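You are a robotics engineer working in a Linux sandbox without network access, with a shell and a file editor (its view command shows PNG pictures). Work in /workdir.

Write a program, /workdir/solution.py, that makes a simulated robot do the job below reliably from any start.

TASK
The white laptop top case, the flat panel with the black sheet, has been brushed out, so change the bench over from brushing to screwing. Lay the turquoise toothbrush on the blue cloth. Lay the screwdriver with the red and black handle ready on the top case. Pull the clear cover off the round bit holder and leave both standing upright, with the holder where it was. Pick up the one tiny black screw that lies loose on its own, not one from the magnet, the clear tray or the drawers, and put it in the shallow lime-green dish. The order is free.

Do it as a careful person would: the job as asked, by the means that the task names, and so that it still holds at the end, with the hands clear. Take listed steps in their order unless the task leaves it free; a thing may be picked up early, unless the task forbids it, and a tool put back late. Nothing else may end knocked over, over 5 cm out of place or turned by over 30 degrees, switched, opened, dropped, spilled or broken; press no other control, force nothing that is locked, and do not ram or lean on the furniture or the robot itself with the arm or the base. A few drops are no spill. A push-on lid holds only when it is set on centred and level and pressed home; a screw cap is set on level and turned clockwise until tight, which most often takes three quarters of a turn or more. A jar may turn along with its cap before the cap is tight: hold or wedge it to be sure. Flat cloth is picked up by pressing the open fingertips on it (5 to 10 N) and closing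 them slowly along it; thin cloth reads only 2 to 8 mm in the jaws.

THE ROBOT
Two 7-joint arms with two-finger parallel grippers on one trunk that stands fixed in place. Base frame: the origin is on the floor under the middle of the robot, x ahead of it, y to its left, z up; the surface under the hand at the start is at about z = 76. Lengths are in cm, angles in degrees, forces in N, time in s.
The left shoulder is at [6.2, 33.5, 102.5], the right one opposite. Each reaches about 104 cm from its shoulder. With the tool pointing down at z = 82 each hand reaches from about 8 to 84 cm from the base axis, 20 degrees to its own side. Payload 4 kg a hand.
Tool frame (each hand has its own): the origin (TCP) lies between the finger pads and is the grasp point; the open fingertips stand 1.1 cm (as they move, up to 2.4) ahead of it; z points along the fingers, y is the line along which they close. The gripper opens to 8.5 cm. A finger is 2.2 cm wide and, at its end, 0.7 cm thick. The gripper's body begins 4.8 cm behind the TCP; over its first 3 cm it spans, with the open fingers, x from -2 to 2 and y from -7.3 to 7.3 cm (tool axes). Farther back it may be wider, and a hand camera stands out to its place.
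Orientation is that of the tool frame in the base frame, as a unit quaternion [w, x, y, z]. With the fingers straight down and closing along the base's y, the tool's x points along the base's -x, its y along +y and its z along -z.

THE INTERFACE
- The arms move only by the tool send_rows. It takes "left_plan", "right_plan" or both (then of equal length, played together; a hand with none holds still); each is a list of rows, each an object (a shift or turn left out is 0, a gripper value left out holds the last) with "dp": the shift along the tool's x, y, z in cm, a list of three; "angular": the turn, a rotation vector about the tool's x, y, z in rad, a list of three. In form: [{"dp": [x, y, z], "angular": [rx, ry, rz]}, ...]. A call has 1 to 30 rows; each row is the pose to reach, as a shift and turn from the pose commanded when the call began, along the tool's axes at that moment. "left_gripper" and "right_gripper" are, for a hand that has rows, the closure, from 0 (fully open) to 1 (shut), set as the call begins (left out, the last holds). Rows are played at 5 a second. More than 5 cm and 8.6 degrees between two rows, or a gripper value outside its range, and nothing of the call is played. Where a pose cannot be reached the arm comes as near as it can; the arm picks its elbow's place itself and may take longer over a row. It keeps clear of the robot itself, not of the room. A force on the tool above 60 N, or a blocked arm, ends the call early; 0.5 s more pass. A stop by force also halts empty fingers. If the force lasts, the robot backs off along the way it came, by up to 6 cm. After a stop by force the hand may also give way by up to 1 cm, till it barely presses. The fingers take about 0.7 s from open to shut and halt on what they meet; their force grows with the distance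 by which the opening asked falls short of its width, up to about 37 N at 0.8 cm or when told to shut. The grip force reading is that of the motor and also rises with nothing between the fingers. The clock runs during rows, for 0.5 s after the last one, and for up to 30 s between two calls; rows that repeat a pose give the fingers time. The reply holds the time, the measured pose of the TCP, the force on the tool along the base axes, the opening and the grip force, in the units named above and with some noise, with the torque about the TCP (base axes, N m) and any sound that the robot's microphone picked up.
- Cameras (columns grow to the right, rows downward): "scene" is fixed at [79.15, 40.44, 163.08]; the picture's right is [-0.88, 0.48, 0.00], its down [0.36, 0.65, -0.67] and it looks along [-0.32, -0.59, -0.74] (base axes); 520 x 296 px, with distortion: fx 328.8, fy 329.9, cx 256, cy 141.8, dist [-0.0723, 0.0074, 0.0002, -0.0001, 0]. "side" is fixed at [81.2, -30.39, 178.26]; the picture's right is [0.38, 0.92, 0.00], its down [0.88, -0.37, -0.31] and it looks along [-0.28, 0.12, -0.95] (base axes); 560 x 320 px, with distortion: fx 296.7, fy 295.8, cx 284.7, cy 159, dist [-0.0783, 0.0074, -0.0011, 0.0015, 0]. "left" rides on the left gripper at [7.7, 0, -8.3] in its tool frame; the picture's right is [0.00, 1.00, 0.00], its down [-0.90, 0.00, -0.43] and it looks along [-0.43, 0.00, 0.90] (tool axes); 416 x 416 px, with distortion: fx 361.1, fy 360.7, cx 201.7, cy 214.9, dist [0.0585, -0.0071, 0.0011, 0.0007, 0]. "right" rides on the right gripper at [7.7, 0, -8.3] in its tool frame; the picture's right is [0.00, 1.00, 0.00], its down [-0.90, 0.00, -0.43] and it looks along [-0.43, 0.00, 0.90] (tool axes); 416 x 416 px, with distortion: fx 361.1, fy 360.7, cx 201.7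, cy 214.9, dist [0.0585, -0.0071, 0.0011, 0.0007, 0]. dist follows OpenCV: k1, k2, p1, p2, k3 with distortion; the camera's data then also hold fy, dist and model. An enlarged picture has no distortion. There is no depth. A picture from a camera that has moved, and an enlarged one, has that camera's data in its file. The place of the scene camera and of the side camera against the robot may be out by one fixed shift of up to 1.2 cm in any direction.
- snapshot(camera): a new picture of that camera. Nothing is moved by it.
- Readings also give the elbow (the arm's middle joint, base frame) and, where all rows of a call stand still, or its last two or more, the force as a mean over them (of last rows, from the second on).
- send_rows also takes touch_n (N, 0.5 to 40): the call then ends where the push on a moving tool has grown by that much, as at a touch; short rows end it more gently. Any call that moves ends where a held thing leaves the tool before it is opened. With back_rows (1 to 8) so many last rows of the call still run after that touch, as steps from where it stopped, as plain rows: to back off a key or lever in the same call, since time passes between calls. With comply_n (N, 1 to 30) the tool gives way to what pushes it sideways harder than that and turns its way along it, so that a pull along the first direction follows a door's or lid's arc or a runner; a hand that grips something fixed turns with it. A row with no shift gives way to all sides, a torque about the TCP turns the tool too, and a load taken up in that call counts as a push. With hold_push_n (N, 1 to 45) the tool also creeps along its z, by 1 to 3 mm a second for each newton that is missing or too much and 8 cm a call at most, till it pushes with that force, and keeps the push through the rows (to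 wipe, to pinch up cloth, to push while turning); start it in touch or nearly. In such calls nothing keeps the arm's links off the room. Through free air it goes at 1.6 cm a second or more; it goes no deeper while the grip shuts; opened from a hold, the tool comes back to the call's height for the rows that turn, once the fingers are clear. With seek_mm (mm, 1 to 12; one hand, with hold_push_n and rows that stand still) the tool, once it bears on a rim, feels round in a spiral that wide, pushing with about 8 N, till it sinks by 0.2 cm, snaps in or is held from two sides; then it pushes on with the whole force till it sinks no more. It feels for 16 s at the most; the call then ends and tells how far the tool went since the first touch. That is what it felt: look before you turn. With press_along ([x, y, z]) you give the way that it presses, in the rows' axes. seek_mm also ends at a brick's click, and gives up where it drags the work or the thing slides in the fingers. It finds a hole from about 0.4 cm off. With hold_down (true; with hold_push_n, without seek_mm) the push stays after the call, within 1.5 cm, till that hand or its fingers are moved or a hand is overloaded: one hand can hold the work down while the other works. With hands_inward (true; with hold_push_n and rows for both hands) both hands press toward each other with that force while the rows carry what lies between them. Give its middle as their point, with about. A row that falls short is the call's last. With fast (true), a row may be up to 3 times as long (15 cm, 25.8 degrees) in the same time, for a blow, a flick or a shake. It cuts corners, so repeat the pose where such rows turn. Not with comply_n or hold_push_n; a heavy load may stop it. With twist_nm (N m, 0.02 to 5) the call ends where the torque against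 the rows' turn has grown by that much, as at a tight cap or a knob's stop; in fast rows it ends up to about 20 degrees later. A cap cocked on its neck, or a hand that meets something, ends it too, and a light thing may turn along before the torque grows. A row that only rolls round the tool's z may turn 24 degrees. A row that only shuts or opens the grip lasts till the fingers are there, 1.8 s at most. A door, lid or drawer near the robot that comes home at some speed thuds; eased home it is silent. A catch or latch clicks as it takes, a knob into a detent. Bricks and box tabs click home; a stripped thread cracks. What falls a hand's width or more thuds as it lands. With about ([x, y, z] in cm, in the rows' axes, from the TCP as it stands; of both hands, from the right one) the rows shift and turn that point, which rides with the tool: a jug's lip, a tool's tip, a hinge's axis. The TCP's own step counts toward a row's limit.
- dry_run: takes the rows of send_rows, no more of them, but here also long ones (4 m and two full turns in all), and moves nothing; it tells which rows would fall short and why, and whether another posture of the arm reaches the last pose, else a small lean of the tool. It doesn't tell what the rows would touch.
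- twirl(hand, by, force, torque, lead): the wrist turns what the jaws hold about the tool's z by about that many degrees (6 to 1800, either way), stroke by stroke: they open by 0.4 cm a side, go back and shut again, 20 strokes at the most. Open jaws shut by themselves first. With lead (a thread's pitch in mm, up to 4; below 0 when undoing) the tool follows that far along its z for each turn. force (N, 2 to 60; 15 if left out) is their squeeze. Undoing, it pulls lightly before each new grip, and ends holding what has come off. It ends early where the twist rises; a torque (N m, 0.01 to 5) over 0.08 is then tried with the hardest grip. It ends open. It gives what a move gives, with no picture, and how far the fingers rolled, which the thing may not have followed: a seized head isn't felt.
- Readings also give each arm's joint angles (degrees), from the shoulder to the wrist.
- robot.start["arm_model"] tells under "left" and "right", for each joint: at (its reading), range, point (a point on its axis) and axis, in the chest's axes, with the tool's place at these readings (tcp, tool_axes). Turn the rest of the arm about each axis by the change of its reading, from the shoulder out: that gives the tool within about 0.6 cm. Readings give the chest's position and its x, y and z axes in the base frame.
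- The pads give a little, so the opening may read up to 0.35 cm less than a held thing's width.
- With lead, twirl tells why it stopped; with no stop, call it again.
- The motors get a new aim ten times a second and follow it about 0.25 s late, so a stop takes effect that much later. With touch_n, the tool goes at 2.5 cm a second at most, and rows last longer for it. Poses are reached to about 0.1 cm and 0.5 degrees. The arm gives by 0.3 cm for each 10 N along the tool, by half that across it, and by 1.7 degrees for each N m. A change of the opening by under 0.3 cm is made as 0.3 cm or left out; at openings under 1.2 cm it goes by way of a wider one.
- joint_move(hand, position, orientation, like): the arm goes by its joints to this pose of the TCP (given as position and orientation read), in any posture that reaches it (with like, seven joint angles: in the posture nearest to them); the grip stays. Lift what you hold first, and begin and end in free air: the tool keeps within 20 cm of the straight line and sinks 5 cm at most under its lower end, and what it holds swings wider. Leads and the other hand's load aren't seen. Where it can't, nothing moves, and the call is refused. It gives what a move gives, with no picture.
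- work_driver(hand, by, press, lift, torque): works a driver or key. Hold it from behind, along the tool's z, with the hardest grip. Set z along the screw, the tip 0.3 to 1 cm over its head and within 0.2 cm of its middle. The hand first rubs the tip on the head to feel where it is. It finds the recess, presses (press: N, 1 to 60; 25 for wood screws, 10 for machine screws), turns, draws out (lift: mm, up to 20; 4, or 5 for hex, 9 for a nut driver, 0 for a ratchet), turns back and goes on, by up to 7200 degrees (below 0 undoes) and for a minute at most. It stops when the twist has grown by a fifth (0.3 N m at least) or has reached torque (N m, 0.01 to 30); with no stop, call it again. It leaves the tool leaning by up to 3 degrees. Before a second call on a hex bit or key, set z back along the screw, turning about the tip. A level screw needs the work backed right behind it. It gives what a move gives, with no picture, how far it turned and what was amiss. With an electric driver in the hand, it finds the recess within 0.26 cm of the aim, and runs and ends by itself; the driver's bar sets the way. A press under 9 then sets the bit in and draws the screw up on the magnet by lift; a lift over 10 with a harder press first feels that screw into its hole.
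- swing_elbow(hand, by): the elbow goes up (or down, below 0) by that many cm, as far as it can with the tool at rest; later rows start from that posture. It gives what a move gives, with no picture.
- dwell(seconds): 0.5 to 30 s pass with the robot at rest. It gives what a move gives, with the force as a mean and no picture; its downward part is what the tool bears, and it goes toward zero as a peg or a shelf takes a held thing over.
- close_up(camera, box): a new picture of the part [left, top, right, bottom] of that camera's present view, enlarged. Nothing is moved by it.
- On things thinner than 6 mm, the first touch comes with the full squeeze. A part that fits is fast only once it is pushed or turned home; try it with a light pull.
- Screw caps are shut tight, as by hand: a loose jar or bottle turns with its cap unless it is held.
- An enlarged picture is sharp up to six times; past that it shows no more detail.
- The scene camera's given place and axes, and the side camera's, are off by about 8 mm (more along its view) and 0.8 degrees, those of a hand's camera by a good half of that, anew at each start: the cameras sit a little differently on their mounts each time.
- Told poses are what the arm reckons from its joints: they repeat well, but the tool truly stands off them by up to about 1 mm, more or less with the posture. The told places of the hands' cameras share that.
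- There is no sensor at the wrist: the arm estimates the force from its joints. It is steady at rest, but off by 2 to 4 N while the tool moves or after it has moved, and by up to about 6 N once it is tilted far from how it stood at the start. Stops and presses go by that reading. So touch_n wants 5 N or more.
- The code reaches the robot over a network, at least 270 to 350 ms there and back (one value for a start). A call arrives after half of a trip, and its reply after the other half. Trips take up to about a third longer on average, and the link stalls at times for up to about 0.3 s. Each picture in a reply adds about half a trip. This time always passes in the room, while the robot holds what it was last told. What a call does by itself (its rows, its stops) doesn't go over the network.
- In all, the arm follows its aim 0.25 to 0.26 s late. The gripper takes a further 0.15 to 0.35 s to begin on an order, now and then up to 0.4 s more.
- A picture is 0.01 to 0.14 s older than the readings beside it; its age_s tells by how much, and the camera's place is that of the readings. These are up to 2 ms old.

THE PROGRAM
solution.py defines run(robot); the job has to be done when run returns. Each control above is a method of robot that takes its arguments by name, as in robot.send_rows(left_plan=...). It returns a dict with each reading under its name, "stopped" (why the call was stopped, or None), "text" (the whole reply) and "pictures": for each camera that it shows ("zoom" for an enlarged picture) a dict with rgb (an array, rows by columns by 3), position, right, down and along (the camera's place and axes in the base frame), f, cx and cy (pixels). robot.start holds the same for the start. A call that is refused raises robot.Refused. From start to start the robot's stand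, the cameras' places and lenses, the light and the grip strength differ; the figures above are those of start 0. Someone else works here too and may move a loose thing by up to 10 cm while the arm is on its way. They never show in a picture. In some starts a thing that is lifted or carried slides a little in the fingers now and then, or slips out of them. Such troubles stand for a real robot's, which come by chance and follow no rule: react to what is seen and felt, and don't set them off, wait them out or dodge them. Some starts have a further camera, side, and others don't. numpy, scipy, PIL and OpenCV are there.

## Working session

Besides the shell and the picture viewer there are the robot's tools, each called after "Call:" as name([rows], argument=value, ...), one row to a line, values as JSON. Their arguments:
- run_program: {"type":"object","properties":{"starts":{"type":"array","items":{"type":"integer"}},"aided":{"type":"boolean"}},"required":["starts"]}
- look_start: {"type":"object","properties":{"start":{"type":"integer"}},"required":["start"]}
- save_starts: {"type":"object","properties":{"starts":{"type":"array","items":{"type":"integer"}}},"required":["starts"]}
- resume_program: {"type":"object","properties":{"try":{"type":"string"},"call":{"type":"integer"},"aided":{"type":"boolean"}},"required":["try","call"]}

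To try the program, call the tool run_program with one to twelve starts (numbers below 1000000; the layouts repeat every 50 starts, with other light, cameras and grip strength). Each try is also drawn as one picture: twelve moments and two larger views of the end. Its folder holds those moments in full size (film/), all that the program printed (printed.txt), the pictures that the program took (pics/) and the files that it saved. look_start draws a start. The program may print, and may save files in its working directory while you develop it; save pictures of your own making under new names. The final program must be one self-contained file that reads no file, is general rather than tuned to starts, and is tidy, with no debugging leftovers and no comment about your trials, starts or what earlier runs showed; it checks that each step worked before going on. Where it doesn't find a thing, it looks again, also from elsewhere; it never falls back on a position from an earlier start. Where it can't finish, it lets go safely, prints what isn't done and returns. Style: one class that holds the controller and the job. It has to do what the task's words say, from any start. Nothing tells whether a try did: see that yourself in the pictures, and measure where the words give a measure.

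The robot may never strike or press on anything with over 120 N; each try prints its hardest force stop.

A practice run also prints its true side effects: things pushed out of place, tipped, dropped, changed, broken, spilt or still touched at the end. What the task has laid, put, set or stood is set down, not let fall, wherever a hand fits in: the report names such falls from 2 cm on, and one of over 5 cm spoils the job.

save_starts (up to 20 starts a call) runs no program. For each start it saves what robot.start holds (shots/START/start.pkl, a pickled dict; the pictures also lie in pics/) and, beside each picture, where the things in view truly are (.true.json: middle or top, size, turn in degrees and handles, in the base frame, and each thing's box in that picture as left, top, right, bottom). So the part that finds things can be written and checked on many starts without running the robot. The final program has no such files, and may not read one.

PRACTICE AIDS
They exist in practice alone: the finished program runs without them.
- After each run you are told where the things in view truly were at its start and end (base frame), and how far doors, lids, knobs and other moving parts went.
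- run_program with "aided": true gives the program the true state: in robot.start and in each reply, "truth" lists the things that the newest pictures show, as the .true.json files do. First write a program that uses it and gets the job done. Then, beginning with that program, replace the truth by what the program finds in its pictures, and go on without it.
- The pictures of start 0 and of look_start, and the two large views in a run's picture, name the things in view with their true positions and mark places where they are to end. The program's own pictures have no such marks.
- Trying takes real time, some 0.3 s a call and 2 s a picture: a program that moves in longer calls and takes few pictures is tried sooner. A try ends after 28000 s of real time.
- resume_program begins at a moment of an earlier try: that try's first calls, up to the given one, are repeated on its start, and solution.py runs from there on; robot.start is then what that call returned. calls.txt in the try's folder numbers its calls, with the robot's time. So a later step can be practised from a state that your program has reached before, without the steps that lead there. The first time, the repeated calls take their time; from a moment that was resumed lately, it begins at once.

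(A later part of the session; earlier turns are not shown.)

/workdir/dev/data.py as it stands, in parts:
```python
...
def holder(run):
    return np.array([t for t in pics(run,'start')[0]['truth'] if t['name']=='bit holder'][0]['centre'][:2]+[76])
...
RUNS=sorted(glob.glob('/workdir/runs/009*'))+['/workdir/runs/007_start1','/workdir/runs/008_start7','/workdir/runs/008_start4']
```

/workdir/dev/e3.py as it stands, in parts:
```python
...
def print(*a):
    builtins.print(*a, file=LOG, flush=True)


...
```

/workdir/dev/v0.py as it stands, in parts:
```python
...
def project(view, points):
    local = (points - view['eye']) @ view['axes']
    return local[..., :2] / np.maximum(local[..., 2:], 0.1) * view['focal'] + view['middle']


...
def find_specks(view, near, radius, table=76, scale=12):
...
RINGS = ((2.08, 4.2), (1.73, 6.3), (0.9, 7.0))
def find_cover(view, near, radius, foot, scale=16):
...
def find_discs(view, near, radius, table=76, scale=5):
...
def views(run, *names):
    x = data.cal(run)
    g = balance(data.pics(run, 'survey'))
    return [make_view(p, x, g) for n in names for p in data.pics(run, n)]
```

View /tmp/m.png

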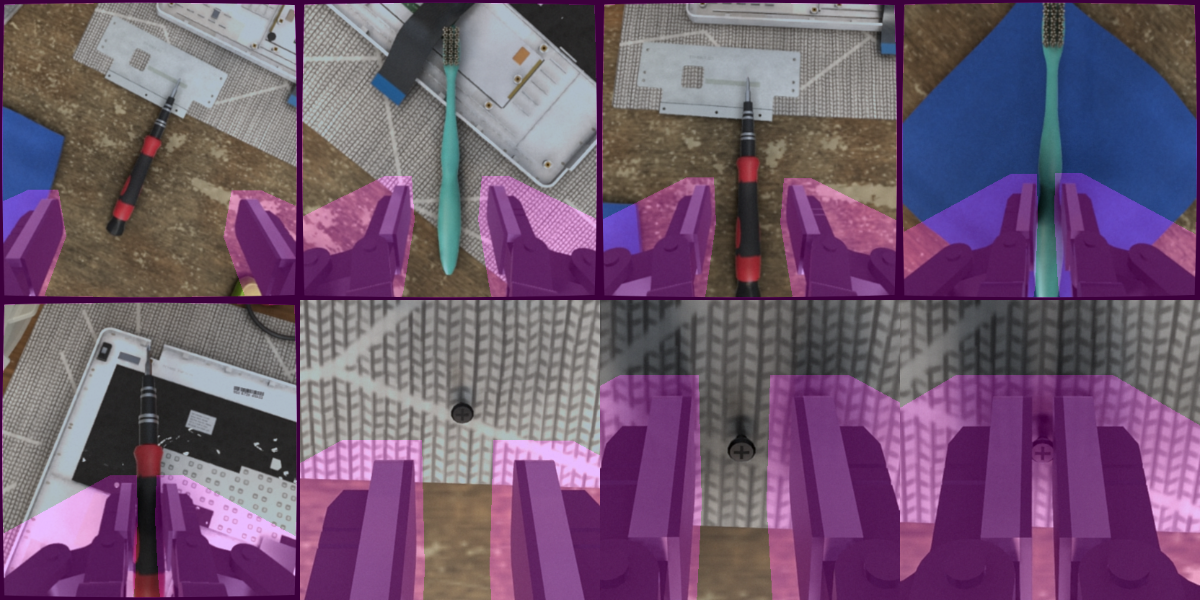

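```bash
cd /workdir/dev && cat > /tmp/t2.py <<'EOF'
import sys,time; sys.path.insert(0,'/workdir/dev')
from v0 import *
np.set_printoptions(precision=2,suppress=True,linewidth=200)
for run in data.RUNS:
    H=data.holder(run); S=views(run,'survey')
    c=sorted([x for v in S for x in find_specks(v,v['eye'],36)],key=lambda x:-x[1])
    f=lambda c:' | '.join('%.0f,%.0f c%.2f v%.2f g%.2f w%.2f'%(*(x[0]-H)[:2],*x[1:]) for x in c)
    print(run[-10:],'survey',f(c[:4]))
    c=sorted([x for v in views(run,'case','rod','screw','dish2','sz','cloth','holder')for x in find_specks(v,v['eye'],20)],key=lambda x:-x[1])
    t=[x for x in c if min(np.hypot(*(x[0]-H-o)[:2]) for o in ([22,7,0],[4,18,0]))<1.2]
    print('    true',len(t),np.min([x[1:] for x in t],0),np.max([x[1:] for x in t],0))
    print('    decoy',f([x for x in c if not any(x is y for y in t)][:4]))
    c=sorted([x for v in S for x in find_discs(v,v['eye'],36)],key=lambda x:-x[1])
    print('    disc',' | '.join('%.1f,%.1f s%.2f w%.2f'%(*(x[0]-H)[:2],*x[1:]) for x in c[:4]))
EOF
time python3 /tmp/t2.py
```

```text
09_start11 survey 31,32 c0.59 v0.30 g0.74 w0.63 | 31,7 c0.52 v0.25 g0.52 w0.70 | 31,7 c0.50 v0.27 g0.53 w0.66 | 36,64 c0.41 v0.13 g0.22 w0.45
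    true 4 [0.43 0.25 0.45 0.46] [0.66 0.28 0.81 0.57]
    decoy 31,32 c0.64 v0.23 g0.63 w0.70 | 12,-19 c0.62 v0.09 g0.23 w0.72 | 31,32 c0.59 v0.28 g0.66 w0.73 | 31,32 c0.57 v0.26 g0.59 w0.78
    disc -1.0,0.4 s0.74 w0.95 | 39.1,52.1 s0.40 w0.51 | 22.4,6.1 s0.33 w0.54 | 23.4,44.7 s0.32 w0.58
09_start13 survey 31,31 c0.69 v0.22 g0.70 w0.73 | 29,55 c0.62 v0.06 g0.14 w0.58 | 22,7 c0.60 v0.28 g0.68 w0.45 | 22,7 c0.56 v0.31 g0.69 w0.47
    true 4 [0.48 0.22 0.46 0.49] [0.71 0.25 0.85 0.6 ]
    decoy 31,32 c0.66 v0.22 g0.64 w0.74 | 20,-6 c0.62 v0.10 g0.25 w0.66 | 31,32 c0.61 v0.23 g0.59 w0.85 | 14,-7 c0.60 v0.11 g0.26 w0.59
    disc -1.2,-0.3 s0.83 w0.97 | 39.0,52.1 s0.39 w0.51 | 27.6,68.9 s0.39 w0.60 | 23.3,44.7 s0.34 w0.58
09_start16 survey 31,32 c0.62 v0.27 g0.70 w0.62 | 31,7 c0.56 v0.23 g0.52 w0.67 | 31,7 c0.52 v0.22 g0.45 w0.64 | 31,60 c0.48 v0.09 g0.16 w0.54
    true 4 [0.48 0.23 0.6  0.48] [0.68 0.35 0.93 0.54]
    decoy 31,32 c0.66 v0.26 g0.74 w0.69 | 31,32 c0.62 v0.24 g0.62 w0.75 | 31,32 c0.62 v0.21 g0.54 w0.76 | 31,7 c0.55 v0.19 g0.41 w0.81
    disc -0.7,0.2 s0.92 w0.98 | 21.3,6.3 s0.38 w0.57 | 23.1,44.9 s0.34 w0.58 | 22.3,46.3 s0.34 w0.58
09_start18 survey 51,-12 c0.85 v0.00 g0.01 w0.66 | 52,-10 c0.85 v0.00 g0.01 w0.62 | 50,-25 c0.80 v0.00 g0.01 w0.59 | 54,-1 c0.78 v0.01 g0.05 w0.80
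    true 4 [0.5  0.2  0.48 0.49] [0.72 0.25 0.82 0.58]
    decoy 14,-7 c0.66 v0.07 g0.19 w0.59 | 31,32 c0.63 v0.26 g0.70 w0.75 | 31,32 c0.60 v0.20 g0.51 w0.78 | 31,32 c0.60 v0.24 g0.60 w0.78
    disc 27.6,68.8 s0.45 w0.62 | 22.8,45.6 s0.34 w0.59 | 21.7,4.4 s0.30 w0.52 | 35.8,4.9 s0.30 w0.47
009_start2 survey 51,-0 c0.67 v0.08 g0.23 w0.72 | 31,32 c0.57 v0.31 g0.70 w0.63 | 31,32 c0.55 v0.34 g0.75 w0.62 | 31,7 c0.50 v0.26 g0.52 w0.66
    true 5 [0.24 0.17 0.39 0.45] [0.67 0.36 0.83 0.77]
    decoy 31,32 c0.64 v0.23 g0.64 w0.71 | 31,32 c0.61 v0.23 g0.58 w0.80 | 31,32 c0.60 v0.26 g0.64 w0.76 | 14,-7 c0.53 v0.11 g0.22 w0.54
    disc -0.5,0.2 s0.65 w0.89 | 38.8,51.9 s0.36 w0.51 | 21.6,6.0 s0.34 w0.57 | 22.6,45.9 s0.33 w0.58
09_start20 survey 31,32 c0.63 v0.27 g0.71 w0.63 | 31,32 c0.61 v0.30 g0.75 w0.66 | 51,-17 c0.59 v0.02 g0.03 w0.40 | 49,-4 c0.58 v0.01 g0.02 w0.48
    true 5 [0.4  0.19 0.41 0.48] [0.68 0.28 0.84 0.63]
    decoy 31,32 c0.64 v0.25 g0.70 w0.72 | 35,-7 c0.64 v0.08 g0.20 w0.85 | 31,32 c0.63 v0.22 g0.57 w0.79 | 31,32 c0.60 v0.28 g0.68 w0.73
    disc -0.7,0.2 s0.77 w0.94 | 39.2,52.0 s0.47 w0.56 | 21.5,5.9 s0.36 w0.57 | 36.5,5.1 s0.34 w0.49
09_start23 survey 31,32 c0.66 v0.25 g0.73 w0.69 | 31,7 c0.54 v0.23 g0.48 w0.70 | 31,7 c0.52 v0.24 g0.48 w0.71 | 22,7 c0.48 v0.35 g0.67 w0.47
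    true 4 [0.5  0.19 0.41 0.49] [0.67 0.29 0.87 0.57]
    decoy 31,32 c0.66 v0.21 g0.62 w0.76 | 31,32 c0.58 v0.27 g0.64 w0.81 | 14,-7 c0.57 v0.12 g0.27 w0.60 | 31,32 c0.57 v0.31 g0.70 w0.79
    disc -1.0,0.5 s0.79 w0.96 | 39.1,52.3 s0.39 w0.53 | 27.3,69.1 s0.33 w0.56 | 23.4,44.9 s0.33 w0.59
009_start9 survey 49,-22 c0.87 v0.00 g0.01 w0.50 | 49,-24 c0.86 v0.00 g0.01 w0.64 | 52,-22 c0.81 v0.00 g0.01 w0.56 | 51,-10 c0.80 v0.01 g0.02 w0.45
    true 4 [0.58 0.21 0.49 0.47] [0.66 0.26 0.77 0.55]
    decoy 31,32 c0.64 v0.22 g0.59 w0.68 | 31,32 c0.64 v0.21 g0.57 w0.74 | 31,32 c0.62 v0.20 g0.52 w0.75 | 31,7 c0.55 v0.20 g0.45 w0.78
    disc 27.7,69.0 s0.42 w0.61 | 23.6,44.5 s0.34 w0.57 | 22.7,46.0 s0.33 w0.58 | -0.5,-0.1 s0.32 w0.66
007_start1 survey 31,32 c0.64 v0.25 g0.70 w0.70 | 31,32 c0.64 v0.24 g0.65 w0.68 | 31,7 c0.53 v0.25 g0.52 w0.73 | 22,7 c0.52 v0.28 g0.58 w0.48
    true 4 [0.46 0.21 0.46 0.5 ] [0.7  0.25 0.8  0.64]
    decoy 14,-7 c0.64 v0.08 g0.20 w0.59 | 31,32 c0.63 v0.23 g0.61 w0.81 | 31,32 c0.60 v0.21 g0.53 w0.76 | 20,-6 c0.59 v0.09 g0.22 w0.60
    disc -0.2,-0.5 s1.05 w1.00 | 22.1,5.6 s0.34 w0.57 | 23.8,45.6 s0.34 w0.57 | 22.7,47.0 s0.33 w0.58
008_start7 survey 31,32 c0.66 v0.25 g0.72 w0.71 | 31,32 c0.63 v0.26 g0.67 w0.68 | 31,7 c0.57 v0.24 g0.55 w0.72 | 31,60 c0.55 v0.07 g0.13 w0.56
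    true 4 [0.34 0.25 0.53 0.46] [0.72 0.35 0.87 0.57]
    decoy 31,32 c0.64 v0.23 g0.61 w0.75 | 31,32 c0.63 v0.24 g0.63 w0.80 | 31,32 c0.59 v0.26 g0.62 w0.77 | 31,7 c0.56 v0.24 g0.53 w0.84
    disc -0.4,-0.4 s1.00 w1.00 | 22.0,5.5 s0.37 w0.57 | 23.6,45.6 s0.35 w0.58 | 26.7,69.3 s0.31 w0.63
008_start4 survey 31,32 c0.60 v0.31 g0.77 w0.64 | 31,7 c0.50 v0.27 g0.52 w0.69 | 29,61 c0.45 v0.14 g0.24 w0.68 | 22,7 c0.45 v0.41 g0.74 w0.49
    true 4 [0.44 0.21 0.44 0.48] [0.63 0.35 0.93 0.62]
    decoy 35,-7 c0.75 v0.07 g0.27 w1.06 | 31,32 c0.64 v0.25 g0.69 w0.70 | 12,-19 c0.62 v0.09 g0.23 w0.76 | 31,32 c0.58 v0.24 g0.56 w0.74
    disc 0.3,-0.2 s1.06 w1.00 | 22.1,46.7 s0.32 w0.58 | 23.6,45.2 s0.31 w0.57 | 21.8,5.1 s0.31 w0.55
real	0m14.170s
user	0m14.766s
sys	0m0.622s
```

```bash
cd /workdir/dev && cat > /tmp/t3.py <<'EOF'
import sys,time; sys.path.insert(0,'/workdir/dev')
from v0 import *
np.set_printoptions(precision=2,suppress=True,linewidth=200)
res={}
for run in data.RUNS:
    H=data.holder(run)
    for n in ('holder','holderz','holderside','holderheld','holder2','holder2z','cover2','cover2z','screw'):
        for v in views(run,n):
            for foot in (0,2.8):
                t=time.time(); near=H+[22,0,0] if n=='screw' else H
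                p,s,r=find_cover(v,near,11,76+foot)
                T=np.array(v['truth']['clear bit cover']['centre']) if 'clear bit cover' in v['truth'] else H
                res.setdefault((n,foot),[]).append([np.hypot(*(p-T)[:2]),s,*r,time.time()-t])
for k,v in res.items(): print(k,len(v),np.min(v,0),np.max(v,0))
EOF
time python3 /tmp/t3.py
```

```text
('holder', 0) 11 [0.06 0.22 0.19 0.05 0.24 0.06] [0.34 0.28 0.49 0.26 0.4  0.07]
('holder', 2.8) 11 [0.   0.37 0.   0.14 0.64 0.07] [0.2  0.52 0.52 0.64 0.96 0.07]
('holderz', 0) 11 [0.   0.25 0.33 0.09 0.18 0.07] [0.46 0.3  0.46 0.34 0.37 0.08]
('holderz', 2.8) 11 [0.06 0.43 0.13 0.36 0.66 0.07] [0.28 0.59 0.58 0.86 0.99 0.09]
('holderside', 0) 11 [0.99 0.21 0.13 0.08 0.27 0.07] [6.87 0.26 0.35 0.28 0.45 0.08]
('holderside', 2.8) 11 [0.   0.34 0.47 0.39 0.   0.07] [0.28 0.6  0.87 0.61 0.5  0.08]
('holderheld', 0) 11 [1.01 0.24 0.12 0.16 0.32 0.07] [4.06 0.27 0.23 0.37 0.49 0.08]
('holderheld', 2.8) 11 [0.04 0.55 0.73 0.49 0.47 0.07] [0.23 0.71 0.93 0.83 0.7  0.08]
('holder2', 0) 11 [0.02 0.26 0.4  0.14 0.34 0.07] [0.25 0.66 0.68 0.86 0.68 0.07]
('holder2', 2.8) 11 [0.   0.31 0.   0.22 0.27 0.07] [0.92 0.41 0.51 0.41 0.92 0.08]
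('holder2z', 0) 11 [0.14 0.17 0.07 0.14 0.2  0.07] [11.98  0.25  0.33  0.28  0.29  0.11]
('holder2z', 2.8) 11 [0.09 0.19 0.1  0.14 0.24 0.07] [11.51  0.45  0.27  0.47  0.77  0.08]
('cover2', 0) 11 [0.02 0.25 0.05 0.16 0.28 0.07] [0.21 0.68 0.36 0.96 0.99 0.08]
('cover2', 2.8) 11 [0.06 0.21 0.01 0.23 0.27 0.07] [0.35 0.46 0.32 0.49 0.66 0.08]
('cover2z', 0) 11 [0.05 0.26 0.27 0.18 0.39 0.07] [0.22 0.73 0.56 0.93 0.98 0.08]
('cover2z', 2.8) 11 [0.09 0.26 0.25 0.21 0.24 0.07] [0.38 0.43 0.34 0.41 0.66 0.08]
('screw', 0) 11 [24.24  0.24  0.1   0.11  0.26  0.07] [30.11  0.32  0.46  0.44  0.54  0.09]
('screw', 2.8) 11 [17.61  0.22  0.12  0.24  0.25  0.07] [28.38  0.3   0.35  0.38  0.38  0.08]
real	0m27.217s
user	0m27.865s
sys	0m1.140s
```

```bash
cd /workdir/dev && cat > /tmp/r.py <<'EOF'
import sys; sys.path.insert(0,'/workdir/dev')
from v0 import *
from scipy.ndimage import map_coordinates
from scipy.optimize import minimize
np.set_printoptions(precision=2,suppress=True,linewidth=200)
a=np.linspace(0,2*np.pi,60,endpoint=False); C=np.c_[np.cos(a),np.sin(a),0*a]
ims=[]
for run in data.RUNS[:8:3]:
    H=data.holder(run)
    for n in ('holderz','cover2z','holderside','holderheld'):
        v=views(run,n)[0]; foot=0 if 'cover' in n else 2.8
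        p,s,r=find_cover(v,H,11,76+foot); p=p.copy(); p[2]=76+foot
        im=np.clip(v['rgb']*200,0,255).astype(np.uint8)[...,::-1].copy()
        c=project(v,p+[0,0,5]); z=2 if n!='holderheld' else 1.2
        M=np.array([[z,0,200-z*c[0]],[0,z,200-z*c[1]]]); im=cv2.warpAffine(im,M,(400,400),flags=cv2.INTER_CUBIC)
        for rr,h in RINGS+((.8,8.2),):
            for u in project(v,p+C[::3]*rr+[0,0,h]): cv2.circle(im,tuple(np.round(M@[*u,1]).astype(int).tolist()),1,(0,0,255),-1)
        cv2.putText(im,str(np.round(r,2)),(5,15),0,.5,(0,255,255)); ims.append(im)
cv2.imwrite('/tmp/m.png',np.vstack([np.hstack(ims[i:i+4]) for i in (0,4,8)]))
EOF
python3 /tmp/r.py
```

```text
(no output)
```

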